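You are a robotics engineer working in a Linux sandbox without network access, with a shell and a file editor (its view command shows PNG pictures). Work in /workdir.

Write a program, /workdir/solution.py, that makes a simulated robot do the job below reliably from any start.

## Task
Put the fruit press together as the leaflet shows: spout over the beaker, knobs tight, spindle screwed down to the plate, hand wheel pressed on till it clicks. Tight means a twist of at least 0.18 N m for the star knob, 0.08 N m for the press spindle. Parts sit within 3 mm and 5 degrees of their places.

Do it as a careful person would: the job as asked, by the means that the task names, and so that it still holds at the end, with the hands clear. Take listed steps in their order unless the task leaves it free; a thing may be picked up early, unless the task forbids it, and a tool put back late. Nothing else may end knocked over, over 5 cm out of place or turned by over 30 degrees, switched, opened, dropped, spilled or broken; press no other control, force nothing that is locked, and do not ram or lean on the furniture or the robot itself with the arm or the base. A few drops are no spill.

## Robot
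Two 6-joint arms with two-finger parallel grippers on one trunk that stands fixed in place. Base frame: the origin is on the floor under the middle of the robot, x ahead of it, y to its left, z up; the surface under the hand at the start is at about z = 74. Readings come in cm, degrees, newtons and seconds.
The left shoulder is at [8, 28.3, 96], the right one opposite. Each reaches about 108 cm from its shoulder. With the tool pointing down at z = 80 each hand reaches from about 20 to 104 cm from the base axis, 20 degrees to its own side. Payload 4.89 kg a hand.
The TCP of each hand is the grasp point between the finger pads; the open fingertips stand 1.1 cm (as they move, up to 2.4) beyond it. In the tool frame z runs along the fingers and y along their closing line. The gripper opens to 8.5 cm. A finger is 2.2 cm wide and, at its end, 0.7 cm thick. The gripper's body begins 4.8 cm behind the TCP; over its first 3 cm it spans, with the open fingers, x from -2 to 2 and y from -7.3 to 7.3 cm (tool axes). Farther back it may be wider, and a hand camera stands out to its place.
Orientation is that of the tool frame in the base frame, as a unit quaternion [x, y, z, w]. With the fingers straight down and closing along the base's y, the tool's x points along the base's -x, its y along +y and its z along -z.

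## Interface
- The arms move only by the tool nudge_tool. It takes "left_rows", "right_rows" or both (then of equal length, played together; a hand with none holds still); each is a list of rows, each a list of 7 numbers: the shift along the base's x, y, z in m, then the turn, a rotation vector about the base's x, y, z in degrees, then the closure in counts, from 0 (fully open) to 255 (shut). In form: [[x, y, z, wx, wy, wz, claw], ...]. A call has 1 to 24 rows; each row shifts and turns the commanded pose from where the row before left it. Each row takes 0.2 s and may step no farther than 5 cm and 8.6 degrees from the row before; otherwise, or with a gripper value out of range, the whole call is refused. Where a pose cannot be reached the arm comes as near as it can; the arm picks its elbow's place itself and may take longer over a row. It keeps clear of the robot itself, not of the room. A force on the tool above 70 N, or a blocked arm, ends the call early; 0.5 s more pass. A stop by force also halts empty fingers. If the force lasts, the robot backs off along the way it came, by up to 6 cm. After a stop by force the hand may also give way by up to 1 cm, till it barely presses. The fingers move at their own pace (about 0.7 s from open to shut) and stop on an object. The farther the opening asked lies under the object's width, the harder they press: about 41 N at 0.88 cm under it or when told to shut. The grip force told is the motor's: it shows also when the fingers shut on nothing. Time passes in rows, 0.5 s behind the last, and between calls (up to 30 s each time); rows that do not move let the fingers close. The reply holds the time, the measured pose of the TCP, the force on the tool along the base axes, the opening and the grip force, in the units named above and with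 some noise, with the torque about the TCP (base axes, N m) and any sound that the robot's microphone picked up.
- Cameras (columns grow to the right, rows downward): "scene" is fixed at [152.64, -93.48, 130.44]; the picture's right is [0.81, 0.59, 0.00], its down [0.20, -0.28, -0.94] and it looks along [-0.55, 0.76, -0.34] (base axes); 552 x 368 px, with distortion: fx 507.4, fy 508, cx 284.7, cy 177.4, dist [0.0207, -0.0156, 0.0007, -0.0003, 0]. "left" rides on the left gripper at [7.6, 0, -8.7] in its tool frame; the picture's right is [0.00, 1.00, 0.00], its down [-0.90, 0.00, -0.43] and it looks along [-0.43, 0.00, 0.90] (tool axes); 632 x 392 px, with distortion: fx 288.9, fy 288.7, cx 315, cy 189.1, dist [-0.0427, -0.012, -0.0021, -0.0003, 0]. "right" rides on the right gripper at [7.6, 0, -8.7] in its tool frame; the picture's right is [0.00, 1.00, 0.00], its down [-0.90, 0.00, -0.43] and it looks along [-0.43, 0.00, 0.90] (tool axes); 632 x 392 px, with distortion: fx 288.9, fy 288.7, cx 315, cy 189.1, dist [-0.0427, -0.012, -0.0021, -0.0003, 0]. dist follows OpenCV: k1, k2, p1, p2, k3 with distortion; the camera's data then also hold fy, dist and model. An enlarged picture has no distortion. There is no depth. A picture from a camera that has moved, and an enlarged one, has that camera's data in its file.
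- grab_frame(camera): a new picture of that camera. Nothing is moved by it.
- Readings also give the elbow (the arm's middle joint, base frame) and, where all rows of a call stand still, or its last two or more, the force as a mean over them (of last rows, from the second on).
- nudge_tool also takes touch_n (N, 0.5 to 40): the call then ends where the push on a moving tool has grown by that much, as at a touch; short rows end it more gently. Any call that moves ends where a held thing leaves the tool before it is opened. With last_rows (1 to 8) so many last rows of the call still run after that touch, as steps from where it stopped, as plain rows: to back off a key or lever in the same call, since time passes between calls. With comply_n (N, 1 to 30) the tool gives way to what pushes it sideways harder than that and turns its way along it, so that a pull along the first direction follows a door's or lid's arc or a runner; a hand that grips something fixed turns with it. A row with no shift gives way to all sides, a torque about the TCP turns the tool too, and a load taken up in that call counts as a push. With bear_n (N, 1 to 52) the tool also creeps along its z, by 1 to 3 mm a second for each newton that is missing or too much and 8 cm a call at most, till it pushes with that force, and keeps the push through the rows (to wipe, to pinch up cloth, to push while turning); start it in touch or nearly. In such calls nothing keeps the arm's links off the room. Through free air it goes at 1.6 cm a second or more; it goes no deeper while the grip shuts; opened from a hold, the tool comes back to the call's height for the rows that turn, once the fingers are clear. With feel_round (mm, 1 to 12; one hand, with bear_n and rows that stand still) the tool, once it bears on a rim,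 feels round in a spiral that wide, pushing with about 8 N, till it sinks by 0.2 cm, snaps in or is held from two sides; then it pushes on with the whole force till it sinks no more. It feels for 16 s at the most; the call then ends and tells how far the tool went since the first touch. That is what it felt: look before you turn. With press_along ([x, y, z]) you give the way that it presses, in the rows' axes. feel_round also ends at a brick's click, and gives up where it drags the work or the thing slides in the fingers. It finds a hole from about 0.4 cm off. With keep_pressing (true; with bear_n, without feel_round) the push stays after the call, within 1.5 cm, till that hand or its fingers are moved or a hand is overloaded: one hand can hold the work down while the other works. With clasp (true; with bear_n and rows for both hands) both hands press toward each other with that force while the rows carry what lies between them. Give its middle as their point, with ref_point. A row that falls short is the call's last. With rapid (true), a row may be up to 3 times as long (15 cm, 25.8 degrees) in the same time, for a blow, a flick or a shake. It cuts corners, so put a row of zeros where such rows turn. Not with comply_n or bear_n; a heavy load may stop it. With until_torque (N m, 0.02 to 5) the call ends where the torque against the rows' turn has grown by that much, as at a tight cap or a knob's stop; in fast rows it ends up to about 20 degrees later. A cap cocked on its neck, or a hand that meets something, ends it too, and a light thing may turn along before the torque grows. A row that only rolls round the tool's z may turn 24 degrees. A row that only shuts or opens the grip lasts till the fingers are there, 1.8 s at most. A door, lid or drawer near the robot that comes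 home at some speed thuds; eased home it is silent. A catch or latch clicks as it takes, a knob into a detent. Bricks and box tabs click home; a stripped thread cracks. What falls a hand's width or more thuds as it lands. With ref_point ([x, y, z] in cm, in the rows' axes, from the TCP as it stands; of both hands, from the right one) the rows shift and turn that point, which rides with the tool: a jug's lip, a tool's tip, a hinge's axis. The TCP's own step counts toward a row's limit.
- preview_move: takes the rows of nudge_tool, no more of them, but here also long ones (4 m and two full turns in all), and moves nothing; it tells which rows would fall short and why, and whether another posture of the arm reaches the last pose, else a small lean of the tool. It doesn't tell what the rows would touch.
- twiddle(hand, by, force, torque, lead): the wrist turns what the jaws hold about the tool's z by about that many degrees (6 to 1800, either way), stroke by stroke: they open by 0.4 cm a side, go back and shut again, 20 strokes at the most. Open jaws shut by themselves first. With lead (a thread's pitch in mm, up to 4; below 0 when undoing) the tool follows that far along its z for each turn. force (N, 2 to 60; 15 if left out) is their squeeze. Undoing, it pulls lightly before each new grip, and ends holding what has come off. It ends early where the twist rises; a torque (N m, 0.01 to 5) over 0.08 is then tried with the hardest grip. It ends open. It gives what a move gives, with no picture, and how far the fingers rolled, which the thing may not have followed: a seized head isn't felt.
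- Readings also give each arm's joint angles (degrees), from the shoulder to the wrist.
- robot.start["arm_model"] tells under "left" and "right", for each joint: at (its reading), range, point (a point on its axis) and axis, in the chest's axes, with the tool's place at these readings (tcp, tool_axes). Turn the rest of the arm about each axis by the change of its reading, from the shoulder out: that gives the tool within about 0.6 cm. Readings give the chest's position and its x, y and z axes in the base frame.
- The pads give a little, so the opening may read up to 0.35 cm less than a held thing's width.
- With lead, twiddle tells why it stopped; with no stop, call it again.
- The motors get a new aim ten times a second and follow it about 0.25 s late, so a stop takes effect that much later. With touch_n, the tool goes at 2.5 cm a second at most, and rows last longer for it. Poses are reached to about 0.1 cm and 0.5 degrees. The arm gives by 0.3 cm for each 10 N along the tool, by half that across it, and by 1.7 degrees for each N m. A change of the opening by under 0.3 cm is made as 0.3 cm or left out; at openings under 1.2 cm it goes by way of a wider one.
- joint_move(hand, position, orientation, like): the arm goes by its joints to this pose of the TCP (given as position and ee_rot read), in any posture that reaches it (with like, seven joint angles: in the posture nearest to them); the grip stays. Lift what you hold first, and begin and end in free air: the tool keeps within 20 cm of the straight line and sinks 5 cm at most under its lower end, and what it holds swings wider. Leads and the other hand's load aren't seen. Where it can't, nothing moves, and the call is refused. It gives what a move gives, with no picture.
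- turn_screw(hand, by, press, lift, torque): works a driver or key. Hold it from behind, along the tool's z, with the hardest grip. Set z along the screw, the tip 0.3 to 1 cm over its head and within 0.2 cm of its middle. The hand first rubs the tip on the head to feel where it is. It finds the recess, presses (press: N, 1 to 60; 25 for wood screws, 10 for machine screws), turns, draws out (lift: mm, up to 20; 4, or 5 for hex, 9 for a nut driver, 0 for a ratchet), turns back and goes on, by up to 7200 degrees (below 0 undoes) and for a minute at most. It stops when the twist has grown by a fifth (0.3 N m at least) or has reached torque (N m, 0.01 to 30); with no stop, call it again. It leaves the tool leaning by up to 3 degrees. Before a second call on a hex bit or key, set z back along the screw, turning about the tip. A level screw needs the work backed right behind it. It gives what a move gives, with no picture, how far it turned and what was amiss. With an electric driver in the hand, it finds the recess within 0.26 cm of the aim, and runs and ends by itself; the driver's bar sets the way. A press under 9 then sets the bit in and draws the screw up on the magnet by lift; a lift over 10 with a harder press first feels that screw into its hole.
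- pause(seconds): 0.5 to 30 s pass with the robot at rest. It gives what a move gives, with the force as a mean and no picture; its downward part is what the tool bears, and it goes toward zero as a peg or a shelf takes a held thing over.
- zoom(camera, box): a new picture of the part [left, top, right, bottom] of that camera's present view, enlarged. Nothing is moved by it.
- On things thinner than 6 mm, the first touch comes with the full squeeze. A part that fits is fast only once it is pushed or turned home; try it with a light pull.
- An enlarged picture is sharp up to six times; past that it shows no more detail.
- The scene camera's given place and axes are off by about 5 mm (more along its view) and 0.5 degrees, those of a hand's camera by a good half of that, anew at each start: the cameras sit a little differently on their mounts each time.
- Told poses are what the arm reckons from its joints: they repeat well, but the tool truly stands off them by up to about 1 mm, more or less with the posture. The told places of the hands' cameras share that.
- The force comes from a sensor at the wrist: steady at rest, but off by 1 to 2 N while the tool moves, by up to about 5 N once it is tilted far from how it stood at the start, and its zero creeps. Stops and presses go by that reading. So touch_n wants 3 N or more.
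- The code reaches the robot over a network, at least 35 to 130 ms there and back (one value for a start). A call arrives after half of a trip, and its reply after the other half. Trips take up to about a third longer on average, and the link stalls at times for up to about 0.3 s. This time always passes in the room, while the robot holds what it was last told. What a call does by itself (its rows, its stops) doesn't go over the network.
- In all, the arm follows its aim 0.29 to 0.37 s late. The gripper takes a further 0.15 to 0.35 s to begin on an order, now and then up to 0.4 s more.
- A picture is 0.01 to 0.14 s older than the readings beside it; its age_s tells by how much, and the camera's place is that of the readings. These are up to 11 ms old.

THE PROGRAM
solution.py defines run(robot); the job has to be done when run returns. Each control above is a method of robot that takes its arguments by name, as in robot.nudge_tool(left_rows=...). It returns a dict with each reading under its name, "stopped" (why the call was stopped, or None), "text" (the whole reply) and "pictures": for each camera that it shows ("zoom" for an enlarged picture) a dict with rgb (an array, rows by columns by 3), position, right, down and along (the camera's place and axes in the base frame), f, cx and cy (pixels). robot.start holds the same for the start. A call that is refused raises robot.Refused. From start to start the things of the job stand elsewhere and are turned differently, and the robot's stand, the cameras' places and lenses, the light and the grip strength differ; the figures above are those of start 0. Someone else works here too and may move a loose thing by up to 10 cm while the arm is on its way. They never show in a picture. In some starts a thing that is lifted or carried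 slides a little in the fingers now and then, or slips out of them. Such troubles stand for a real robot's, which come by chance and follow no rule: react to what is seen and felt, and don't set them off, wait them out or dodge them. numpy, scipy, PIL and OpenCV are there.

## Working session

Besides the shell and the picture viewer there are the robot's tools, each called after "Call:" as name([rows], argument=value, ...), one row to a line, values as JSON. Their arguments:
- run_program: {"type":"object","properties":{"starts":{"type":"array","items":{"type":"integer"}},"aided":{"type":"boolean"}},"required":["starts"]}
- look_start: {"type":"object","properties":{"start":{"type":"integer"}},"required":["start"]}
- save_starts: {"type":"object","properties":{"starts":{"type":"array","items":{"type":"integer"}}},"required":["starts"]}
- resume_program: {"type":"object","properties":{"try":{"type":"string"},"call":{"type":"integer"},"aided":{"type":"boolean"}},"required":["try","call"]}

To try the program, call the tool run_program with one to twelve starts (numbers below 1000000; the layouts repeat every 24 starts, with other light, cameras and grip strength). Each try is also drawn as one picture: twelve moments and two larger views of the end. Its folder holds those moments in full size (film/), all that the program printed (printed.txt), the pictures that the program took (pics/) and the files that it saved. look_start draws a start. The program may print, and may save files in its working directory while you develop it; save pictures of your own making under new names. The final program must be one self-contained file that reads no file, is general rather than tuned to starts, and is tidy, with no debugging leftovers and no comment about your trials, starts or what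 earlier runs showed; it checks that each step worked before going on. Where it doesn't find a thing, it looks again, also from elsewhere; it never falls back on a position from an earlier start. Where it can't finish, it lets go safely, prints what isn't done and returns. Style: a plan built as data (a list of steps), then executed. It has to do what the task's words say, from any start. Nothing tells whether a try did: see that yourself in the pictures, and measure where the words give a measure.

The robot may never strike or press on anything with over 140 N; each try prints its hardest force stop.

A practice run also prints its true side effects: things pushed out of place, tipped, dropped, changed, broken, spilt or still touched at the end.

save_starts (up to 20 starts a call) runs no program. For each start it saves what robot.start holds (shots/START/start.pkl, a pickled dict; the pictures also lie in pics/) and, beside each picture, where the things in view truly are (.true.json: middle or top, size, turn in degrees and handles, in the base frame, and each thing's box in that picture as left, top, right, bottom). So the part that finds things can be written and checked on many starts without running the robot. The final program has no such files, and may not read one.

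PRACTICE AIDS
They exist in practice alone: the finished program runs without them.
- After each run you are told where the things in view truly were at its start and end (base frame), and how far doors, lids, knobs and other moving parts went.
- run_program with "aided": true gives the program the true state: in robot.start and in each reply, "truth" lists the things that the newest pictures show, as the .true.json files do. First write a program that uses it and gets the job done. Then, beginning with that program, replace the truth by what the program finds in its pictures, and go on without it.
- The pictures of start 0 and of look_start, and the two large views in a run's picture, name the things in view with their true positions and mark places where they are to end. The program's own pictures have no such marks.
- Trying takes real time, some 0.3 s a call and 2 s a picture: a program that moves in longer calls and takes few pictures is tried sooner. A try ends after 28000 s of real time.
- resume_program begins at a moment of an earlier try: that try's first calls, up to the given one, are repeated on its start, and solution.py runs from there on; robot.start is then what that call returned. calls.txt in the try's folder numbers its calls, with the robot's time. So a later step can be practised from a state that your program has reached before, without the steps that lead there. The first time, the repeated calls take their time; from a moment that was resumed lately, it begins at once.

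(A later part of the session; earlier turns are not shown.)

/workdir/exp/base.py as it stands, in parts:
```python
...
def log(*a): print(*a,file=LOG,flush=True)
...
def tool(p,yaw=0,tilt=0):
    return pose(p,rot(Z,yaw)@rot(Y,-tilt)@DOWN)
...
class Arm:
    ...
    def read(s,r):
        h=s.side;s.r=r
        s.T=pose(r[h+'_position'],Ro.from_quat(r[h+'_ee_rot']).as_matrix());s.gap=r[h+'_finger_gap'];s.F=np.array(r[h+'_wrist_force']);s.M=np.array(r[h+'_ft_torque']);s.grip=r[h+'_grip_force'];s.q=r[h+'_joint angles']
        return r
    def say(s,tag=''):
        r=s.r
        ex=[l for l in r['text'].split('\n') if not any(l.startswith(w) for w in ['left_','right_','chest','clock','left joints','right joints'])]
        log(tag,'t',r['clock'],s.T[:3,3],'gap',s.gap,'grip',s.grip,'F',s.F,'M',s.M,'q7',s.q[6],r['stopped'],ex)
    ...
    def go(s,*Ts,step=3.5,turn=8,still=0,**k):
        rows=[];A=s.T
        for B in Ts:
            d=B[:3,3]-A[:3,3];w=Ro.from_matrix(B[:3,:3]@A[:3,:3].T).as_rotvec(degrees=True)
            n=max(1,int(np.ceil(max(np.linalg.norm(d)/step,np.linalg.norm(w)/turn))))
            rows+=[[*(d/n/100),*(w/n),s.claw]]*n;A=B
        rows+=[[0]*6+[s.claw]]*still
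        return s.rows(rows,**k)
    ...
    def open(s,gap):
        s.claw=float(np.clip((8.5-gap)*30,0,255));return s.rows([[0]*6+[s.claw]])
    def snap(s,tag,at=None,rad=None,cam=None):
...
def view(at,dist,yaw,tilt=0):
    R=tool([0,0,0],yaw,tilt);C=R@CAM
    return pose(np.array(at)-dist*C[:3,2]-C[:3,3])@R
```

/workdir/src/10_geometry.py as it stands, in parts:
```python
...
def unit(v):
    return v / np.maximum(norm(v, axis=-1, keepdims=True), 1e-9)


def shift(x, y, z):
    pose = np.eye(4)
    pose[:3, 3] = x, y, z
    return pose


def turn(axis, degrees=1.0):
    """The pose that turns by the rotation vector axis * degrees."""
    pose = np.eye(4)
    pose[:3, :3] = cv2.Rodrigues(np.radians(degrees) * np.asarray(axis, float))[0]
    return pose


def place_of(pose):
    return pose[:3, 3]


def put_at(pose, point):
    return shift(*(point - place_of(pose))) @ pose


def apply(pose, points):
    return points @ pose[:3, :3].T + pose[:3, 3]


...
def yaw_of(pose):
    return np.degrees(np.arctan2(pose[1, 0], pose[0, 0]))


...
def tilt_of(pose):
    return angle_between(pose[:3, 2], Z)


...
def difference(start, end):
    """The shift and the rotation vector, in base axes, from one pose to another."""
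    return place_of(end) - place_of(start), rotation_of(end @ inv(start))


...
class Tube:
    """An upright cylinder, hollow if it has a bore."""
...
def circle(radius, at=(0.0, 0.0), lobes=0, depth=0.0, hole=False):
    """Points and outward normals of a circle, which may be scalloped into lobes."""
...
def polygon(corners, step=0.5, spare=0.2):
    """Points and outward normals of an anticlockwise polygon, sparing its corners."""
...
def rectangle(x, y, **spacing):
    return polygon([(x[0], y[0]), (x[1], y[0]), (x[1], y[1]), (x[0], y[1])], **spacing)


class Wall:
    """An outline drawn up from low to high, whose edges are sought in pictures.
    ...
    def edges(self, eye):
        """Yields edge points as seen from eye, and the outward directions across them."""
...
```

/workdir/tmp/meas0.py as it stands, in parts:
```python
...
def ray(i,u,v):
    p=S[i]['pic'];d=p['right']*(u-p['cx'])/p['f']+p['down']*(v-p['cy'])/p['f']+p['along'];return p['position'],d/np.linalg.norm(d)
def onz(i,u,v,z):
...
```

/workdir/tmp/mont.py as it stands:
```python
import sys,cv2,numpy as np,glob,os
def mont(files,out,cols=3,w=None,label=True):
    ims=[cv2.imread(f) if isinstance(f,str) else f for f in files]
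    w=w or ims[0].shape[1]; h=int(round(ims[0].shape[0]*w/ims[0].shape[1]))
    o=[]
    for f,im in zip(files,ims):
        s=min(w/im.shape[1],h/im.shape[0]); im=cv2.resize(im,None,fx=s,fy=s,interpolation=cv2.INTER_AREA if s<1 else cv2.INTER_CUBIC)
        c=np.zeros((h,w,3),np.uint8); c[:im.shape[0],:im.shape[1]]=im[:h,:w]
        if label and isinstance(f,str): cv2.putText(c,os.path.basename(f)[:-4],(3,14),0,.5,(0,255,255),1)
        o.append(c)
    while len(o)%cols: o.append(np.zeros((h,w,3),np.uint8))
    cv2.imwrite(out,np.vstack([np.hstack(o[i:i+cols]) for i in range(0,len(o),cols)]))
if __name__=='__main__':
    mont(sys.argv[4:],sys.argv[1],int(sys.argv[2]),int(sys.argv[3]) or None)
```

```bash
cd /workdir; cat > src/20_parts.py <<'E'
# ---------------------------------------------------------------- the parts

@dataclass
class Shape:
    """A thing in its own frame: the origin is under its axis, z is up."""

    solids: list
    walls: list = field(default_factory=list)

    def distance(self, points):
        return np.min([solid.distance(points) for solid in self.solids], axis=0)

    def blocks(self, points, eye):
        return np.any([solid.blocks(points, eye - points) for solid in self.solids], axis=0)


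POST_X = 8.4
RING_Y = -10.0
POSTS = [(-POST_X, 0.0), (POST_X, 0.0)]
FOOT_CORNERS = [(10.5, -4), (10.5, 4), (4, 7), (-4, 7), (-10.5, 4), (-10.5, -4), (-3.5, -13.6), (3.5, -13.6)]

SHAPES = {
    "foot": Shape(
        [Box((-10.5, 10.5), (-4, 4), (0, 1.2)), Tube(7, 0, 1.2), Tube(7, 0, 1.2, at=(0, -6.5)),
         Tube(4.2, 0, 4.6), Tube(4.2, 0, 5.2, bore=3.65)]
        + [Tube(r, 0, top, at=at) for at in POSTS for r, top in ((1.1, 1.9), (0.7, 14.2), (0.35, 16.4))],
        [Wall(polygon(FOOT_CORNERS, 0.7, 1.0), 0, 1.2, "red", 0.1),
         Wall(circle(4.2), 1.8, 5.2, use="top"), Wall(circle(3.65, hole=True), 4.6, 5.2, use="top"),
         Wall(circle(2.65, (0, RING_Y), hole=True), 1.2, 1.5, use="top")]
        + [Wall(circle(1.1, at), 1.2, 1.9, "steel") for at in POSTS]
        + [Wall(circle(0.7, at), 2.2, 14.2, use="top sides") for at in POSTS]
        + [Wall(circle(0.35, at), 14.3, 16.3, use="sides") for at in POSTS]),
    "beaker": Shape(
        [Tube(2.5, 0, 3.4, bore=2.35), Tube(2.5, 0, 0.2)],
        [Wall(circle(2.5), 0, 3.4), Wall(circle(2.35, hole=True), 0.2, 3.4, use="top")]),
    "pan": Shape(
        [Tube(3.5, 0, 0.6), Tube(6.6, 0.6, 0.9), Tube(6.6, 0.6, 2.7, bore=6.35), Box((-0.9, 0.9), (-9.8, -6.4), (0.7, 2.4))],
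        [Wall(circle(6.6), 0.6, 2.7), Wall(circle(6.35, hole=True), 0.9, 2.7, use="top"),
         Wall(rectangle((-0.9, 0.9), (-9.8, -6.5), step=0.2), 0.7, 2.4, use="top bottom")]),
    "basket": Shape(
        [Tube(5.3, 0, 7.0, bore=4.7), Tube(5.3, 0, 4.8)],
        [Wall(circle(5.3), 0, 7.0, use="top bottom"), Wall(circle(4.7, hole=True), 4.8, 7.0, use="top"),
         Wall(circle(5.4), 1.0, 1.8, use="top bottom"), Wall(circle(5.4), 5.2, 6.0, use="top bottom")]),
    "plate": Shape(
        [Tube(4.55, 0, 1.0), Tube(1.9, 0, 1.2), Tube(1.3, 0, 3.2)],
        [Wall(circle(4.55), 0, 1.0, "wood", 0.1), Wall(circle(1.9), 1.0, 1.2, "steel", use="top bottom"),
         Wall(circle(1.3), 1.2, 3.2, fillet=0.1, use="top sides")]),
    "beam": Shape(
        [Box((-10, 10), (-1.5, 1.5), (0, 1.4))],
        [Wall(rectangle((-10, 10), (-1.5, 1.5), step=0.35), 0, 1.4, "red", use="top bottom"),
         Wall(circle(0.72, hole=True), 0, 1.4, use="top")]
        + [Wall(circle(0.45, at, hole=True), 0, 1.4, use="top") for at in POSTS]),
    "knob": Shape(
        [Tube(0.8, 0, 0.9), Tube(1.55, 0.9, 2.1)],
        [Wall(circle(1.75, lobes=6, depth=0.27), 0.9, 2.1, "dark", 0.2), Wall(circle(0.8), 0, 0.9, "dark", use="bottom sides")]),
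    "spindle": Shape(
        [Tube(0.6, 0, 5.6), Tube(1.45, 5.6, 6.9), Tube(0.5, 6.9, 8.1)],
        [Wall(circle(0.6), 0, 5.6, fillet=0.1, use="bottom sides"), Wall(circle(1.47), 5.6, 6.9, "brass"),
         Wall(circle(0.5), 6.9, 8.1, fillet=0.1, use="top sides")]),
    "wheel": Shape(
        [Tube(1.3, 0, 2.8), Tube(3.9, 0.3, 1.0, bore=3.2)],
        [Wall(circle(4.0), 0.2, 1.1, "dark", 0.45, "top bottom"), Wall(circle(3.1, hole=True), 0.2, 1.1, "dark", 0.45, "top bottom"),
         Wall(circle(1.3), 1.0, 2.8, fillet=0.1, use="top sides")]),
    "holder": Shape(
        [Tube(1.5, 0, 2.4, bore=0.7)],
        [Wall(circle(1.5), 0, 2.4, "wood"), Wall(circle(0.7, hole=True), 0, 2.4, use="top")]),
}


E
cat > src/30_vision.py <<'E'
# ---------------------------------------------------------------- fitting shapes to pictures

def contrast(a, b):
    return (a - b) / (a + b + 12)


TINTS = {
    "red": lambda r, g, b: 1.5 * contrast(r, g),
    "wood": lambda r, g, b: contrast(r, b),
    "brass": lambda r, g, b: contrast(g, b),
    "steel": lambda r, g, b: contrast(b, r),
    "dark": lambda r, g, b: -0.7 * np.log(np.maximum(r, b) + 12),
}


class View:
    """An undistorted picture, the pose of its camera and the (shape, pose) pairs that hide things in it."""

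    def __init__(self, picture, mount=np.eye(4), screens=()):
        self.rgb = cv2.GaussianBlur(picture["rgb"].astype(np.float32), (0, 0), 0.8)
        self.f, self.centre = picture["f"], np.array([picture["cx"], picture["cy"]])
        self.size = np.array(self.rgb.shape[1::-1])
        axes = np.array([picture["right"], picture["down"], picture["along"]]).T
        self.told = shift(*picture["position"]) @ turn(Rotation.from_matrix(axes).as_rotvec(degrees=True))
        self.pose = self.told @ mount
        self.screens = list(screens)

    def project(self, points):
        """Pixels and depths of points."""
        local = (points - place_of(self.pose)) @ self.pose[:3, :3]
        depth = np.maximum(local[..., 2], 1e-3)
        return self.centre + self.f * local[..., :2] / depth[..., None], depth

    def shows(self, pixels, margin=3):
        return ((pixels >= margin) & (pixels < self.size - margin)).all(-1)

    def sample(self, pixels):
        pixels = pixels.astype(np.float32)
        return cv2.remap(self.rgb, pixels[..., 0], pixels[..., 1], cv2.INTER_LINEAR, borderMode=cv2.BORDER_REPLICATE)

    def hidden(self, points, screens=()):
        eye = place_of(self.pose)
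        hidden = np.zeros(len(points), bool)
        for shape, pose in [*self.screens, *screens]:
            back = inv(pose)
            hidden |= shape.blocks(apply(back, points), apply(back, eye))
        return hidden


class Trace:
    """The visible edge points of a posed shape, each paired with an edge in the picture within reach."""

    def __init__(self, view, shape, pose, reach, screens=()):
        eye = apply(inv(pose), place_of(view.pose))
        pieces = [(points, across, np.full(len(points), i))
                  for i, wall in enumerate(shape.walls) for points, across in wall.edges(eye)]
        points, across, wall = (np.concatenate(column) for column in zip(*pieces))
        pixels, depth = view.project(apply(pose, points))
        beside = apply(pose, points + 0.05 * across + 0.1 * unit(eye - points))
        shown = view.shows(pixels) & (depth > 3) & ~view.hidden(beside, [(shape, pose), *screens])
        self.view, self.points, self.wall = view, points[shown], wall[shown]
        self.normals = unit(view.project(beside[shown])[0] - pixels[shown])
        self.scale = depth[shown] / view.f
        self.targets, self.strength = pixels[shown], np.zeros(shown.sum())
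        if shown.any():
            self.search(shape, reach)

    def search(self, shape, reach):
        span = np.maximum(reach / self.scale, 2.5)[:, None]
        steps = np.arange(-int(np.median(span)) - 3, int(np.median(span)) + 4)
        profile = self.view.sample(self.targets[:, None] + steps[:, None] * self.normals[:, None])
        slope = norm(np.gradient(np.log(profile + 25), axis=1), axis=2)
        for i, wall in enumerate(shape.walls):
            if wall.colour:
                tint = TINTS[wall.colour](*np.moveaxis(profile[self.wall == i], 2, 0))
                slope[self.wall == i] = -np.gradient(tint, axis=1)
        before, middle, after = slope[:, :-2], slope[:, 1:-1], slope[:, 2:]
        peak = np.where((middle >= before) & (middle > after) & (middle > 0.012), middle, 0)
        strength = peak / (peak + 0.03)
        best = np.arange(len(peak)), np.argmax(strength * np.exp(-(steps[1:-1] / span) ** 2), axis=1)
        bend = np.minimum(before[best] - 2 * middle[best] + after[best], -1e-6)
        offset = steps[1:-1][best[1]] + np.clip((before[best] - after[best]) / (2 * bend), -0.5, 0.5)
        self.targets = self.targets + offset[:, None] * self.normals
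        self.strength = strength[best]

    def errors(self, pose):
        """How far, in cm, each point lies from its edge if the shape has this pose."""
        pixels, _ = self.view.project(apply(pose, self.points))
        return ((pixels - self.targets) * self.normals).sum(1) * self.scale

    def hits(self, pose):
        near = np.exp(-(self.errors(pose) / np.maximum(0.06, 1.2 * self.scale)) ** 2)
        return near * np.minimum(1, 2 * self.strength)


def robust_step(errors, strength, width, count, prior=None):
    """One Gauss-Newton step for errors(step), with far outliers left out and prior(step) as a weak pull."""
    def linearise(function):
        base = function(np.zeros(count))
        return np.stack([function(1e-3 * e) - base for e in np.eye(count)], 1) / 1e-3, base

    slopes, base = linearise(errors)
    weight = np.sqrt(strength) / (1 + (base / width) ** 2) / (3 * width)
    slopes, base = slopes * weight[:, None], base * weight
    if prior:
        more_slopes, more = linearise(prior)
        slopes, base = np.r_[slopes, more_slopes], np.r_[base, more]
    return -np.linalg.solve(slopes.T @ slopes + 1e-3 * np.eye(count), slopes.T @ base)


def stepped(pose, step):
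    """The pose shifted by step[:3] and turned on the spot by the rotation vector step[3:]."""
    return put_at(turn(step[3:]) @ pose, place_of(pose) + step[:3])


def fit(shape, guess, views, spread=(1, 1, 1, 20, 20, 20), reaches=(0.8, 0.6, 0.4, 0.3, 0.2, 0.12, 0.08, 0.08), screens=()):
    """The pose that lays the shape's edges on the pictures' edges, and the share of them that are met.

    spread tells how far the guess may be off, along and about the base axes.
    """
    pose = guess
    for reach in reaches:
        traces = [Trace(view, shape, pose, reach, screens) for view in views]
        strength = np.concatenate([trace.strength for trace in traces])
        if len(strength) < 12:
            return pose, 0.0
        for _ in range(2):
            def errors(step):
                moved = stepped(pose, step)
                return np.concatenate([trace.errors(moved) for trace in traces])

            off = np.concatenate(difference(guess, pose))
            pose = stepped(pose, robust_step(errors, strength, reach / 2, 6, lambda step: (off + step) / spread))
    return pose, float(np.concatenate([trace.hits(pose) for trace in traces]).mean())


E
cat > tmp/dev.py <<'E'
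import glob,pickle,sys,time,json,os
sys.path.insert(0,'/workdir/tmp')
from mont import mont
exec(''.join(open(f).read() for f in sorted(glob.glob('/workdir/src/*.py'))))
np.set_printoptions(precision=3,suppress=True,linewidth=200)
NAMES={'foot':'fruit press foot','beaker':'juice beaker','pan':'juice pan','basket':'press basket','plate':'pressing plate','beam':'cross beam','knob':'star knob','spindle':'press spindle','wheel':'hand wheel'}
def draw(view,items,sc=1,im=None):
    im=cv2.resize(np.clip(view.rgb,0,255).astype(np.uint8)[...,::-1],None,fx=sc,fy=sc,interpolation=cv2.INTER_CUBIC).copy()
    for shape,pose in items:
        t=Trace(view,shape,pose,0.1,[i for i in items if i[1] is not pose])
        px,_=view.project(apply(pose,t.points));h=t.hits(pose)
        for p,k in zip(px,h):
            cv2.circle(im,tuple(int(v) for v in np.round(((p+.5)*sc-.5)*16)),20,(0,255,0) if k>.5 else (255,0,255),-1,cv2.LINE_AA,4)
    return im
def desc(p): return f"{place_of(p)} yaw {yaw_of(p):.2f} tilt {tilt_of(p):.2f}"
def dims(shape,obs,reach=0.15):
    """obs: list of (view,pose). per wall: dr, dlow, dhigh"""
    for i,w in enumerate(shape.walls):
        A=[];b=[];W=[]
        for v,pose in obs:
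            t=Trace(v,shape,pose,reach);m=t.wall==i
            if not m.any(): continue
            e0=t.errors(pose);P=t.points.copy()
            near=np.argmin(norm(P[:,None,:2]-w.points[None,:,:2],axis=2),1)
            t.points=P+0.01*w.normals[near];dr=(t.errors(pose)-e0)/0.01
            t.points=P+0.01*Z;dz=(t.errors(pose)-e0)/0.01
            top=P[:,2]>(w.low+w.high)/2
            A.append(np.c_[dr,dz*~top,dz*top][m]);b.append(e0[m]);W.append(t.strength[m])
        if not A: continue
        A=np.concatenate(A);b=np.concatenate(b);W=np.concatenate(W);x=np.zeros(3)
        for s in [.1,.06,.04,.03,.03]:
            ww=np.sqrt(W)/(1+((b+A@x)/s)**2);H=(A*ww[:,None]).T@(A*ww[:,None])+.02*np.eye(3);x=-np.linalg.solve(H,(A*ww[:,None]).T@(b*ww))
        print('   wall',i,'n',len(b),'dr %.3f low %.3f high %.3f'%(x[0],w.low+x[1],w.high+x[2]),'sd',0.03*np.sqrt(np.diag(inv(H))),'med',np.median(abs(b+A@x)).round(3))
E
cat > tmp/meas1.py <<'E'
from dev import *
S=pickle.load(open('runs/006_start23/shots.pkl','rb'))
G={'plate':shift(68.4,18.4,74.8),'wheel':shift(68.5,31.8,74.8),'spindle':shift(77,26,74.8),'knob':shift(83.7,19.8,74.8)@turn(Z,50),'beaker':shift(85.1,37.8,76.3)@turn(X,-18)@shift(0,0,-1.7),'beam':shift(58.1,33.2,76)@turn(Z,79)@turn(Y,7)@shift(0,0,-.7),'pan':shift(62.6,-25.4,74.8)@turn(Z,94),'basket':shift(86.3,-26.3,74.8),'foot':shift(69.7,1,74)@turn(Z,90)}
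ims=[]
for n,g in G.items():
    V=[View(s['pic']) for s in S if s['tag']==n]
    t=time.time();p,sc=fit(SHAPES[n],g,V);print(n,desc(p),sc,time.time()-t)
    obs=[]
    for v in V:
        q,sc=fit(SHAPES[n],p,[v],spread=(.2,.2,.1,1,1,1),reaches=(.3,.2,.1,.1));print('  ',desc(q),sc);obs.append((v,q))
    ims.append(draw(v,[(SHAPES[n],q)]))
    dims(SHAPES[n],obs,.25)
mont(ims,'tmp/m.png',3,560)
E
python3 tmp/meas1.py
```

```text
plate [68.524 18.318 75.074] yaw -0.56 tilt 0.97 0.5115855496105786 0.06654047966003418
   [68.517 18.356 75.04 ] yaw -0.55 tilt 1.11 0.49889768850673577
   [68.54  18.173 75.007] yaw -0.55 tilt 1.66 0.6362262010031533
   wall 0 n 178 dr -0.054 low -0.042 high 1.029 sd [0.006 0.019 0.013] med 0.022
   wall 1 n 62 dr -0.005 low 1.051 high 1.131 sd [0.01  0.024 0.043] med 0.016
   wall 2 n 68 dr -0.030 low 1.203 high 3.085 sd [0.006 0.212 0.014] med 0.015
wheel [68.667 31.612 74.998] yaw -2.17 tilt 2.29 0.5227358661362886 0.041589975357055664
   [68.707 31.622 74.982] yaw -2.17 tilt 2.32 0.509174072010495
   [68.628 31.548 74.979] yaw -2.17 tilt 2.16 0.6170476150785559
   wall 0 n 144 dr -0.065 low 0.077 high 1.168 sd [0.009 0.023 0.016] med 0.034
   wall 1 n 111 dr 0.036 low 0.198 high 1.090 sd [0.014 0.03  0.03 ] med 0.055
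   wall 2 n 80 dr -0.005 low 1.001 high 2.764 sd [0.007 0.212 0.022] med 0.026
spindle [76.964 25.817 75.069] yaw 0.26 tilt 1.87 0.6323593966626262 0.03661608695983887
   [76.976 25.824 75.065] yaw 0.26 tilt 1.85 0.8813043419230121
   [76.945 25.808 75.063] yaw 0.27 tilt 1.40 0.6571480288095382
   wall 0 n 36 dr 0.033 low 0.045 high 5.600 sd [0.012 0.075 0.212] med 0.044
   wall 1 n 80 dr -0.007 low 5.710 high 6.908 sd [0.007 0.023 0.023] med 0.017
   wall 2 n 68 dr 0.005 low 6.899 high 8.053 sd [0.005 0.212 0.016] med 0.01
knob [83.65  19.704 74.875] yaw 49.00 tilt 6.60 0.3478304101270597 0.03680014610290527
   [83.667 19.705 74.875] yaw 49.00 tilt 6.61 0.2640540214959621
   [83.634 19.688 74.875] yaw 49.01 tilt 6.63 0.3754720627437601
   wall 0 n 152 dr -0.006 low 0.902 high 2.102 sd [0.009 0.029 0.034] med 0.125
   wall 1 n 7 dr 0.027 low 0.081 high 0.900 sd [0.119 0.136 0.212] med 0.027
beaker [85.269 37.07  74.976] yaw 2.37 tilt 19.25 0.749098191907901 0.032959699630737305
   [85.312 37.065 74.923] yaw 2.36 tilt 19.54 0.6931270703454101
   [85.276 37.061 74.972] yaw 2.43 tilt 19.02 0.8058336007037107
   wall 0 n 197 dr -0.019 low -0.085 high 3.357 sd [0.004 0.031 0.018] med 0.017
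   wall 1 n 96 dr 0.026 low 0.200 high 3.383 sd [0.005 0.212 0.015] med 0.02
beam [58.312 33.047 75.307] yaw 79.15 tilt 7.53 0.8313041898510861 0.03600454330444336
   [58.31  33.041 75.287] yaw 79.13 tilt 7.54 0.8412052683604365
   [58.315 33.061 75.309] yaw 79.22 tilt 7.34 0.8440474816914662
   wall 0 n 260 dr -0.011 low -0.007 high 1.386 sd [0.004 0.019 0.014] med 0.008
   wall 1 n 48 dr 0.005 low 0.000 high 1.422 sd [0.005 0.212 0.019] med 0.007
   wall 2 n 48 dr -0.021 low 0.000 high 1.492 sd [0.007 0.212 0.027] med 0.02
   wall 3 n 48 dr 0.001 low 0.000 high 1.415 sd [0.005 0.212 0.012] med 0.005
pan [ 62.691 -25.372  74.772] yaw 94.19 tilt 1.31 0.4530821777599527 0.09492373466491699
   [ 62.695 -25.408  74.745] yaw 94.42 tilt 1.34 0.5704097595180564
   [ 62.703 -25.361  74.776] yaw 94.26 tilt 1.44 0.3960894383381909
   wall 0 n 237 dr -0.002 low 0.531 high 2.694 sd [0.009 0.045 0.017] med 0.072
   wall 1 n 185 dr 0.056 low 0.900 high 2.868 sd [0.006 0.212 0.015] med 0.045
   wall 2 n 76 dr -0.015 low 0.711 high 2.401 sd [0.006 0.035 0.012] med 0.009
basket [ 86.582 -25.854  74.629] yaw 1.79 tilt 3.17 0.47740833222277035 0.047576189041137695
   [ 86.622 -25.878  74.552] yaw 1.79 tilt 3.16 0.5701633375109628
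   [ 86.556 -25.811  74.629] yaw 1.80 tilt 3.10 0.4709215025296155
   wall 0 n 236 dr -0.005 low -0.026 high 6.966 sd [0.004 0.035 0.009] med 0.036
   wall 1 n 192 dr 0.034 low 4.800 high 7.089 sd [0.006 0.212 0.013] med 0.039
   wall 2 n 126 dr -0.039 low 0.895 high 1.376 sd [0.007 0.031 0.026] med 0.029
   wall 3 n 144 dr -0.019 low 5.106 high 6.059 sd [0.007 0.044 0.022] med 0.051
foot [69.969  1.103 73.797] yaw 90.40 tilt 1.36 0.42922774883757786 0.08422636985778809
   [70.018  1.067 73.771] yaw 90.56 tilt 1.32 0.4234739028407467
   [69.963  1.145 73.786] yaw 90.28 tilt 1.32 0.5116754406110531
   wall 0 n 178 dr -0.076 low 0.001 high 1.274 sd [0.01  0.212 0.017] med 0.07
   wall 1 n 161 dr -0.045 low 1.800 high 5.258 sd [0.008 0.212 0.017] med 0.051
   wall 2 n 134 dr -0.042 low 4.600 high 5.105 sd [0.013 0.212 0.026] med 0.082
   wall 3 n 96 dr -0.001 low 1.200 high 1.620 sd [0.008 0.212 0.016] med 0.047
   wall 4 n 43 dr -0.014 low 1.189 high 1.914 sd [0.009 0.193 0.203] med 0.066
   wall 5 n 49 dr 0.043 low 1.562 high 1.989 sd [0.017 0.059 0.104] med 0.051
   wall 6 n 108 dr 0.024 low 2.197 high 14.137 sd [0.006 0.211 0.048] med 0.04
   wall 7 n 105 dr 0.051 low 2.217 high 14.259 sd [0.007 0.192 0.012] med 0.039
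   wall 8 n 40 dr -0.022 low 14.299 high 16.297 sd [0.012 0.212 0.212] med 0.067
   wall 9 n 40 dr 0.010 low 14.290 high 16.241 sd [0.008 0.138 0.141] med 0.027
```

View /workdir/tmp/m.png

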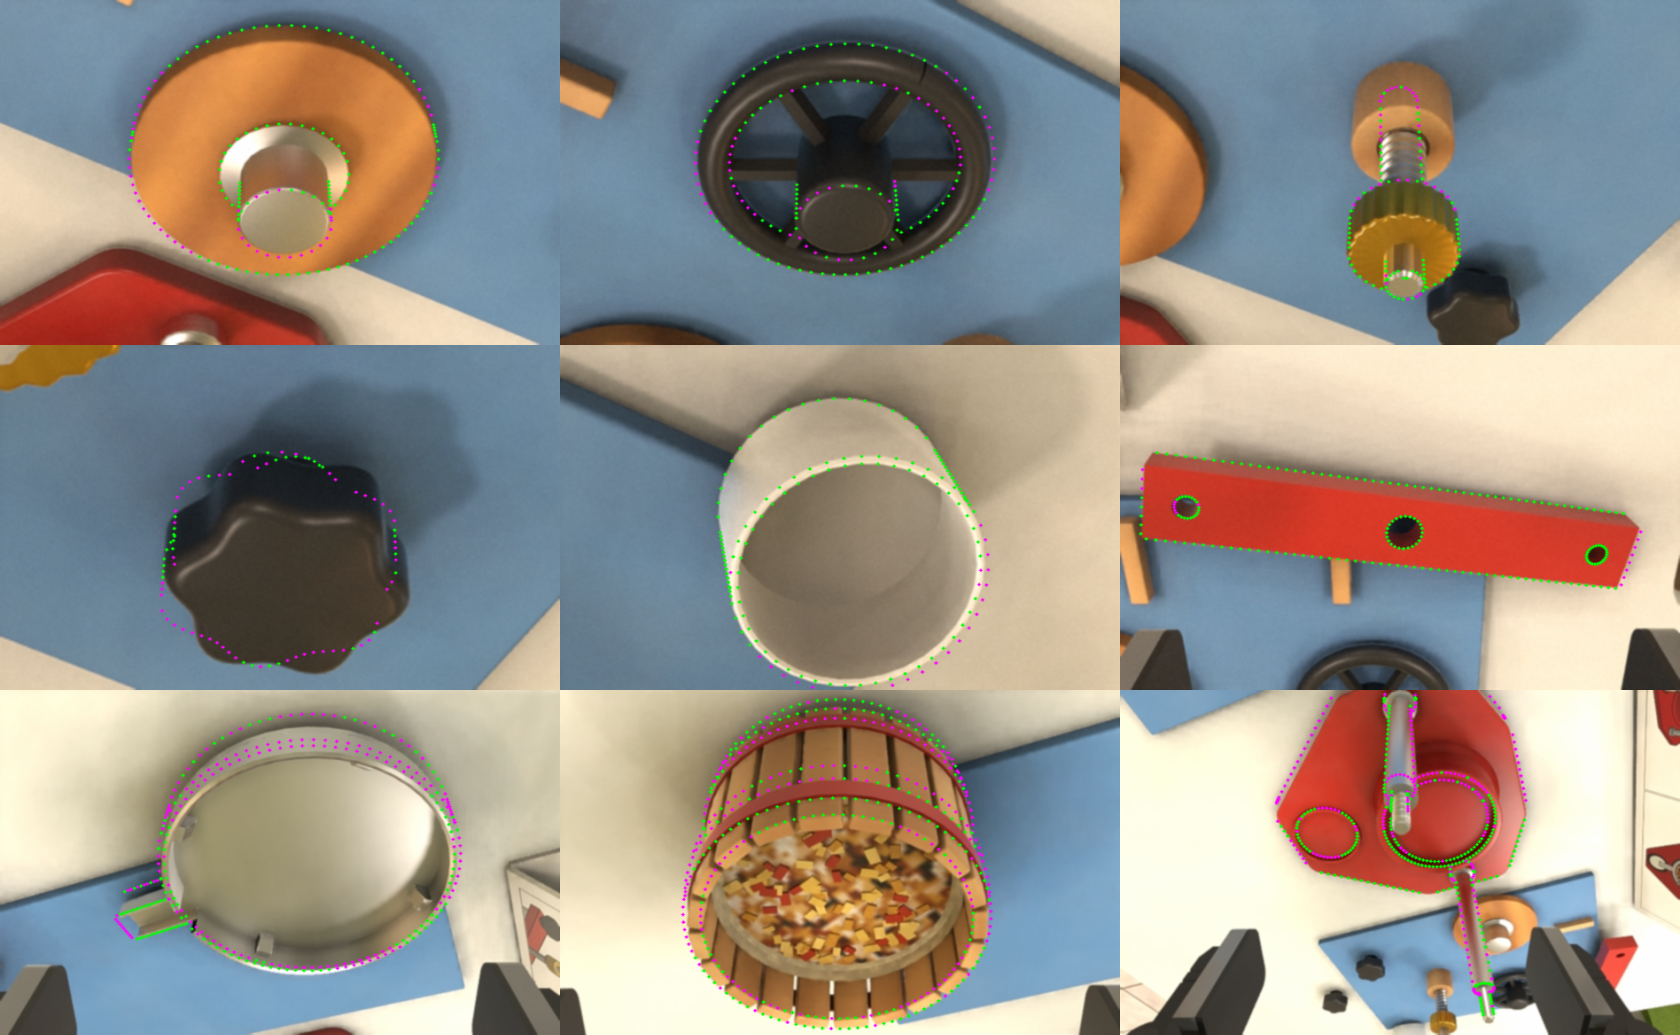

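```bash
cd /workdir; cat exp/base.py - > solution.py <<'E'
def run(robot):
    L=Arm(robot,'left');R=Arm(robot,'right')
    for A,s in ((L,1),(R,-1)):
        A.go(tool([50,s*45,95]))
        for g in [8.5,6.5,5,3.5,2,0.6]:
            A.open(g);A.snap('fing',A.T[:3,3],4)
        A.open(8.5)
    foot=[62.5,-0.3,79]
    small={'plate':([66.5,-20.5,76],5.5),'wheel':([66.5,-31.8,76],5),'beam':([74.8,-26,76.3],11),'knob':([57.5,-33.2,75.8],2.6),'spindle':([58,-26,78.8],5.2)}
    big={'pan':([67.5,22.5,76],10),'basket':([50.5,24.4,78.5],7.5)}
    for A,s,ob,mid in ((L,1,big,[59,23,76]),(R,-1,small,[64,-27,76])):
        A.go(tool([55,s*25,103]))
        for yaw,tilt,d in [(0,-20,32),(-80,0,32),(0,15,32),(80,0,32)]:
            A.go(view(foot,d,yaw-s*25,tilt));A.snap('foot',foot,15);A.snap('full')
        for yaw,tilt,d in [(90,0,30),(0,-25,30),(-90,0,30),(0,20,30)]:
            A.go(view(mid,d,yaw,tilt));A.snap('full')
            for n,(c,r) in ob.items(): A.snap(n,c,r)
        A.go(tool([36,s*40,92],-s*30,40));A.go(tool([38 if s>0 else 46,s*40,82.5],-s*38,50));A.say('side')
        for n,(c,r) in ob.items(): A.snap(n,c,r)
        A.go(tool([36,s*40,95],-s*30,40))
        if s>0:
            A.go(tool([36,10,95],-25,40));A.go(tool([38,8,84],-20,52));A.say('side');A.snap('foot',[62.5,-.3,82],12);A.snap('foot',[58,-.3,77],6);A.go(tool([36,10,100],-25,40))
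        else:
            for yaw,tilt in [(0,20),(70,0),(-70,0)]:
                A.go(view([33.6,-26.4,75.7],26,yaw,tilt));A.snap('beaker',[33.6,-26.4,75.7],3.6)
        A.go(tool([45,s*40,105]))
E
```

```text
(no output)
```

Call:
run_program(starts=[9], aided=true)

```text
start 9: the program ran to its end; ended at 106 s after 124 calls; force stops 0; side effects: none; picture: runs/007_start9/film.png
truly, at the start (base frame, cm): fruit press foot middle [59.2, -0.8, 82.2], turned -82.0 degrees; juice beaker middle [33.6, -26.4, 75.7], turned 2.0 degrees; juice pan middle [68.5, 22.9, 76.1], turned 113.0 degrees; press basket middle [50.5, 24.4, 78.3], turned -94.0 degrees; pressing plate middle [66.5, -20.5, 76.4], turned -90.0 degrees; cross beam middle [74.8, -26.0, 76.3], turned -90.0 degrees; star knob middle [57.3, -16.6, 75.8], turned 32.0 degrees; star knob middle [57.5, -33.2, 75.8], turned -90.0 degrees; press spindle middle [58.0, -26.0, 78.9], turned -90.0 degrees; hand wheel middle [66.5, -31.8, 76.2], turned -90.0 degrees; press beam board middle [62.0, -26.0, 75.6], turned -90.0 degrees; press basket board middle [62.4, 20.6, 74.4], turned -91.0 degrees; kitchen scale tare button middle [75.6, -69.5, 91.9], slid to -0.0 (shut 0.0, open 0.2); kitchen scale middle [67.0, -75.0, 90.9], turned 90.0 degrees
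truly, at the end (base frame, cm): fruit press foot middle [59.2, -0.8, 82.2], turned -82.0 degrees; juice beaker middle [33.6, -26.4, 75.7], turned 2.0 degrees; juice pan middle [68.5, 22.9, 76.1], turned 113.0 degrees; press basket middle [50.5, 24.4, 78.3], turned -94.0 degrees; pressing plate middle [66.5, -20.5, 76.4], turned -90.0 degrees; cross beam middle [74.8, -26.0, 76.3], turned -90.0 degrees; star knob middle [57.3, -16.6, 75.8], turned 32.0 degrees; star knob middle [57.5, -33.2, 75.8], turned -90.0 degrees; press spindle middle [58.0, -26.0, 78.9], turned -90.0 degrees; hand wheel middle [66.5, -31.8, 76.2], turned -90.0 degrees; press beam board middle [62.0, -26.0, 75.6], turned -90.0 degrees; press basket board middle [62.4, 20.6, 74.4], turned -91.0 degrees; kitchen scale middle [67.0, -75.0, 90.9], turned 90.0 degrees
truly, parts that move: kitchen scale tare button slides from 0 (shut) to 2 (open) mm: -0 at the start, -0 to -0 on the way, -0 at the end
```

```bash
cd /workdir; cut -c1-260 runs/007*/log.txt; cd runs/007*; echo s*.png
```

```text
side t 54.1 [40.47 33.53 91.75] gap 8.52 grip 0.0 F [ 0.5  0.5 -0.7] M [-0.06  0.   -0.05] q7 -39.8 None ["left hand out of reach, approached as far as the arm can: row 1 (row 1: the arm would meet the robot's body; short by 2.9 cm and 6.0 degrees)"]
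side t 57.0 [40.42 33.26 91.77] gap 8.52 grip 0.1 F [ 0.1  0.3 -0.3] M [-0.03  0.   -0.03] q7 -39.2 None ["left hand out of reach, approached as far as the arm can: row 1 (row 1: the arm would meet the robot's body; short by 3.3 cm and 2.0 degrees)"]
side t 94.0 [ 41.2  -35.9   91.89] gap 8.48 grip 0.1 F [ 1.2 -0.9 -0.7] M [0.13 0.06 0.11] q7 -49.0 None ["right hand out of reach, approached as far as the arm can: row 1 (row 1: the arm would meet the robot's body; short by 2.8 cm and 6.0 degrees)"]
s00_fing.png s01_fing.png s02_fing.png s03_fing.png s04_fing.png s05_fing.png s06_fing.png s07_fing.png s08_fing.png s09_fing.png s10_fing.png s11_fing.png s12_foot.png s13_full.png s14_foot.png s15_full.png s16_foot.png s17_full.png s18_foot.png s19_full.png s20_full.png s21_pan.png s22_basket.png s23_full.png s24_pan.png s25_basket.png s26_full.png s27_pan.png s28_basket.png s29_full.png s30_pan.png s31_basket.png s32_pan.png s33_basket.png s34_foot.png s35_foot.png s36_foot.png s37_full.png s38_foot.png s39_full.png s40_foot.png s41_full.png s42_foot.png s43_full.png s44_full.png s45_plate.png s46_wheel.png s47_beam.png s48_knob.png s49_spindle.png s50_full.png s51_plate.png s52_wheel.png s53_beam.png s54_knob.png s55_spindle.png s56_full.png s57_plate.png s58_wheel.png s59_beam.png s60_knob.png s61_spindle.png s62_full.png s63_plate.png s64_wheel.png s65_beam.png s66_knob.png s67_spindle.png s68_plate.png s69_wheel.png s70_beam.png s71_knob.png s72_spindle.png s73_beaker.png s74_beaker.png s75_beaker.png
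```

```bash
cd /workdir; python3 tmp/mont.py tmp/m.png 3 560 runs/007*/s{32,33,35,68,69,71,72,24,34}*.png
```

```text
(no output)
```

View /workdir/tmp/m.png

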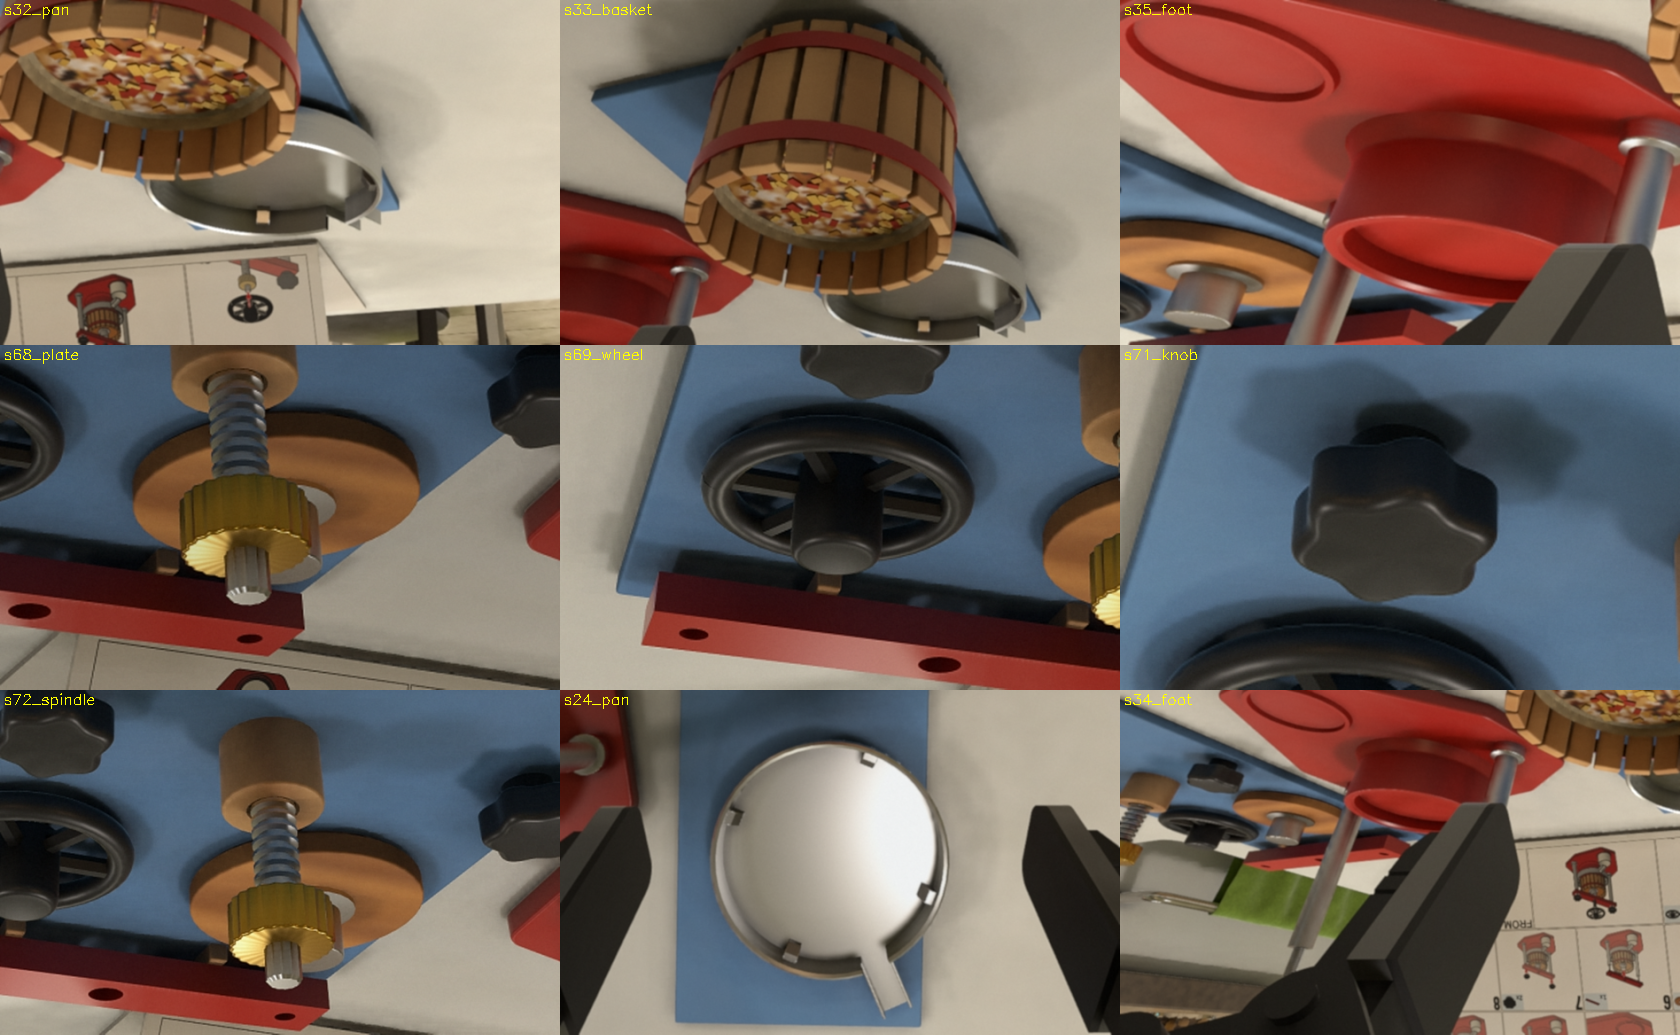

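```bash
cd /workdir; cat > tmp/bundle.py <<'E'
from dev import *
def bundle(objs,obs,reaches,verbose=True,fixdims=False):
    """objs: name->[shape,pose]; obs: list of (view,cam,station,names)"""
    mounts={c:np.zeros(6) for _,c,_,_ in obs};st={s:np.zeros(3) for _,_,s,_ in obs};acc={}
    idx={};sig=[]
    def col(k,s):
        if k not in idx: idx[k]=len(sig);sig.append(s)
        return idx[k]
    def setv(v,c,s,dm=np.zeros(6),ds=np.zeros(3)):
        m=mounts[c]+dm;v.pose=shift(*(st[s]+ds))@v.told@shift(*m[:3])@turn(m[3:])
    for reach in reaches:
        rows=[]
        for v,c,s,names in obs:
            for n in names:
                shape,pose=objs[n];setv(v,c,s)
                t=Trace(v,shape,pose,reach,[o for k,o in objs.items() if k!=n and 'board' not in k])
                if len(t.points)<5: continue
                e=t.errors(pose);J={}
                for i,d in enumerate(np.eye(6)*1e-3):
                    setv(v,c,s,dm=d);J[col(('m',c,i),.4)]=(t.errors(pose)-e)/1e-3
                for i,d in enumerate(np.eye(3)*1e-3):
                    setv(v,c,s,ds=d);J[col(('s',s,i),.03)]=(t.errors(pose)-e)/1e-3
                setv(v,c,s)
                for i in (0,1,5): J[col(('p',n,i),3)]=(t.errors(stepped(pose,np.eye(6)[i]*1e-3))-e)/1e-3
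                P=t.points.copy()
                for i,w in enumerate(shape.walls):
                    m=t.wall==i
                    if not m.any() or fixdims: continue
                    near=np.argmin(norm(P[:,None,:2]-w.points[None,:,:2],axis=2),1)
                    def dd(d):
                        t.points=P+1e-3*d;return (t.errors(pose)-e)/1e-3*m
                    top=P[:,2]>(w.low+w.high)/2
                    J[col(('w',n,i,0),.2)]=dd(w.normals[near]);J[col(('w',n,i,1),.2)]=dd(Z)*~top;J[col(('w',n,i,2),.2)]=dd(Z)*top
                    if norm(w.points.mean(0))>3:
                        J[col(('w',n,i,3),.2)]=dd(X);J[col(('w',n,i,4),.2)]=dd(Y)
                rows.append((J,e,t.strength))
        H=np.diag(1/np.array(sig)**2);g=np.zeros(len(sig))
        for k,i in idx.items():
            g[i]=H[i,i]*(mounts[k[1]][k[2]] if k[0]=='m' else st[k[1]][k[2]] if k[0]=='s' else acc.get(k,0) if k[0]=='w' else 0)
        for J,e,s in rows:
            w=np.sqrt(s)/(1+(e/(reach/2))**2)/(1.5*reach);A=np.array(list(J.values())).T*w[:,None];I=list(J)
            H[np.ix_(I,I)]+=A.T@A;g[I]+=A.T@(e*w)
        x=-np.linalg.solve(H,g)
        for k,i in idx.items():
            if k[0]=='m': mounts[k[1]][k[2]]+=x[i]
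            elif k[0]=='s': st[k[1]][k[2]]+=x[i]
            elif k[0]=='p': objs[k[1]][1]=stepped(objs[k[1]][1],np.eye(6)[k[2]]*x[i])
            else:
                w=objs[k[1]][0].walls[k[2]];acc[k]=acc.get(k,0)+x[i]
                if k[3]==0: w.points=w.points+x[i]*w.normals
                elif k[3]==1: w.low+=x[i]
                elif k[3]==2: w.high+=x[i]
                else: w.points=w.points+x[i]*np.eye(3)[k[3]-3]
    for v,c,s,_ in obs: setv(v,c,s)
    if verbose:
        print('med',np.median(np.abs(np.concatenate([r[1] for r in rows]))),mounts,'station sd',np.std(list(st.values()),axis=0))
        for n,(shape,pose) in objs.items():
            print(n,desc(pose))
            if not fixdims:
              for i,w in enumerate(shape.walls):
                c=w.points.mean(0);print('   ',i,'r %.3f (dr %.3f) low %.3f high %.3f'%(norm(w.points-c,axis=1).max(),acc.get(('w',n,i,0),0),w.low,w.high),c[:2] if norm(c)>3 else '')
    return mounts
E
python3 - <<'E'
s=open('/workdir/src/20_parts.py').read()
s=s.replace("Wall(circle(6.6), 0.6, 2.7), Wall(circle(6.35, hole=True)","Wall(circle(6.45), 0.6, 2.7), Wall(circle(6.2, hole=True)").replace("Tube(6.6, 0.6, 0.9), Tube(6.6, 0.6, 2.7, bore=6.35)","Tube(6.4, 0.6, 0.9), Tube(6.4, 0.6, 2.7, bore=6.2)")
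s=s.replace("Tube(5.3, 0, 7.0, bore=4.7), Tube(5.3, 0, 4.8)","Tube(5.15, 0, 7.0, bore=4.7), Tube(5.15, 0, 4.8)").replace("Wall(circle(5.3), 0, 7.0,","Wall(circle(5.2), 0, 7.0,").replace("circle(5.4)","circle(5.3)")
s=s.replace("Wall(circle(4.0), 0.2, 1.1,","Wall(circle(3.95), 0.1, 1.0,").replace("Wall(circle(3.1, hole=True), 0.2, 1.1,","Wall(circle(3.1, hole=True), 0.1, 1.0,").replace("Tube(3.9, 0.3, 1.0, bore=3.2)","Tube(3.8, 0.2, 0.8, bore=3.3)")
s=s.replace("POST_X = 8.4","POST_X = 8.3")
open('/workdir/src/20_parts.py','w').write(s)
E
cat > tmp/meas2.py <<'E'
from bundle import *
S=pickle.load(open('runs/007_start9/shots.pkl','rb'))
G={'plate':shift(66.5,-20.5,74.8),'wheel':shift(66.5,-31.8,74.8),'spindle':shift(58,-26,74.8),'holder':shift(58,-26,74.8),'knob':shift(57.5,-33.2,74.8)@turn(Z,0),'beaker':shift(33.6,-26.4,74),'beam':shift(74.8,-26,75.6)@turn(Z,90),'pan':shift(68.5,22.9,74.8)@turn(Z,113)@shift(0,1.6,0),'basket':shift(50.5,24.4,74.8),'foot':shift(59.2,-.8,74)@turn(Z,-82)@shift(0,3.3,0)}
objs={n:[SHAPES[n],g] for n,g in G.items()}
objs['board']=[Shape([Box((-11,11),(-15.5,15.5),(0,.7))],[Wall(rectangle((-11,11),(-15.5,15.5)),0,.8,'steel',.05,'top')]),shift(62,-26,74)@turn(Z,90)]
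obs=[]
for s in S:
    if s['tag'] in('fing',): continue
    p=dict(s['pic'])
    if 'dist' in p:
        K=np.array([[p['f'],0,p['cx']],[0,p['fy'],p['cy']],[0,0,1]]);K2=K.copy();K2[1,1]=p['f'];p['rgb']=cv2.undistort(p['rgb'],K,p['dist'],None,K2)
        if len(sys.argv)<2: continue
    g=s['gap']/2
    v=View(p,screens=[(Shape([Box((-1.3,1.3),(k*(g-.2),k*(g+3)),(-8,1.4)) for k in(1,-1)]),s['T'])]);v.tag=s['tag']
    obs.append((v,s['cam'],tuple(s['T'][:3,3]),list(objs)))
M=bundle(objs,obs,[.5,.4,.3,.3,.2,.2,.15,.15,.1,.1,.07,.07])
pickle.dump(M,open('tmp/mount9.pkl','wb'))
ims=[]
for n,k in [('foot',2),('pan',3),('basket',3),('wheel',3),('knob',4),('spindle',3)]:
    v=[o[0] for o in obs if o[0].tag==n][k];ims.append(draw(v,[tuple(o) for o in objs.values()]))
mont(ims,'tmp/m.png',3,632)
E
time python3 tmp/meas2.py
```

```text
med 0.039391893143615304 {'left': array([ 0.203, -0.084,  0.115, -0.216, -0.094,  0.167]), 'right': array([-0.001,  0.195,  0.119, -0.198,  0.202, -0.24 ])} station sd [0.009 0.008 0.006]
plate [ 66.348 -20.508  74.8  ] yaw 4.08 tilt 0.00
    0 r 4.532 (dr -0.018) low 0.094 high 0.958 
    1 r 1.898 (dr -0.002) low 1.122 high 1.178 
    2 r 1.236 (dr -0.064) low 1.200 high 3.186 
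wheel [ 66.34  -31.772  74.8  ] yaw -3.37 tilt 0.00
    0 r 3.936 (dr -0.014) low 0.220 high 1.125 
    1 r 3.026 (dr 0.074) low 0.226 high 1.163 
    2 r 1.271 (dr -0.029) low 0.986 high 2.891 
spindle [ 57.888 -25.986  74.8  ] yaw -0.28 tilt 0.00
    0 r 0.686 (dr 0.086) low 0.004 high 5.589 
    1 r 1.480 (dr 0.010) low 5.617 high 6.877 
    2 r 0.504 (dr 0.004) low 6.897 high 8.283 
holder [ 57.867 -25.976  74.8  ] yaw 0.68 tilt 0.00
    0 r 1.589 (dr 0.089) low -0.017 high 2.304 
    1 r 0.706 (dr -0.006) low 0.000 high 2.421 
knob [ 57.356 -33.148  74.8  ] yaw -0.24 tilt 0.00
    0 r 1.756 (dr 0.011) low 0.763 high 1.994 
    1 r 0.787 (dr -0.013) low 0.018 high 0.900 
beaker [ 33.483 -26.362  74.   ] yaw -5.65 tilt 0.00
    0 r 2.364 (dr -0.136) low 0.000 high 3.415 
    1 r 2.362 (dr -0.012) low 0.200 high 3.416 
beam [ 74.59  -25.957  75.6  ] yaw 89.96 tilt 0.00
    0 r 10.106 (dr 0.022) low -0.055 high 1.288 
    1 r 0.625 (dr 0.095) low 0.000 high 1.689 
    2 r 0.457 (dr -0.007) low 0.000 high 1.624 [-8.247 -0.162]
    3 r 0.335 (dr 0.115) low 0.000 high 1.569 [ 8.386 -0.054]
pan [67.003 22.196 74.8  ] yaw 114.10 tilt 0.00
    0 r 6.484 (dr 0.034) low 0.521 high 2.623 
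    1 r 6.275 (dr -0.075) low 0.900 high 2.688 
    2 r 1.777 (dr -0.016) low 0.739 high 2.393 [-0.023 -8.169]
basket [50.418 24.442 74.8  ] yaw -7.99 tilt 0.00
    0 r 5.105 (dr -0.095) low 0.083 high 6.992 
    1 r 4.671 (dr 0.029) low 4.800 high 7.027 
    2 r 5.273 (dr -0.027) low 1.224 high 1.800 
    3 r 5.242 (dr -0.058) low 5.201 high 5.847 
foot [62.392 -0.379 74.   ] yaw -81.77 tilt 0.00
    0 r 11.745 (dr -0.084) low -0.054 high 1.137 
    1 r 4.211 (dr 0.011) low 1.800 high 5.206 
    2 r 3.850 (dr -0.200) low 4.600 high 5.269 
    3 r 2.714 (dr -0.064) low 1.200 high 1.417 [ -0.015 -10.023]
    4 r 1.163 (dr 0.063) low 1.232 high 1.890 [-8.427  0.008]
    5 r 1.050 (dr -0.050) low 1.249 high 1.907 [8.312 0.036]
    6 r 0.707 (dr 0.007) low 2.202 high 14.181 [-8.335 -0.002]
    7 r 0.630 (dr -0.070) low 2.200 high 14.208 [8.269 0.091]
    8 r 0.367 (dr 0.017) low 14.301 high 16.306 [-8.39   0.013]
    9 r 0.363 (dr 0.013) low 14.296 high 16.291 [8.181 0.018]
board [ 61.847 -25.983  74.   ] yaw 89.89 tilt 0.00
    0 r 18.846 (dr -0.056) low 0.000 high 0.712 
real	0m24.688s
user	0m24.244s
sys	0m0.435s
```

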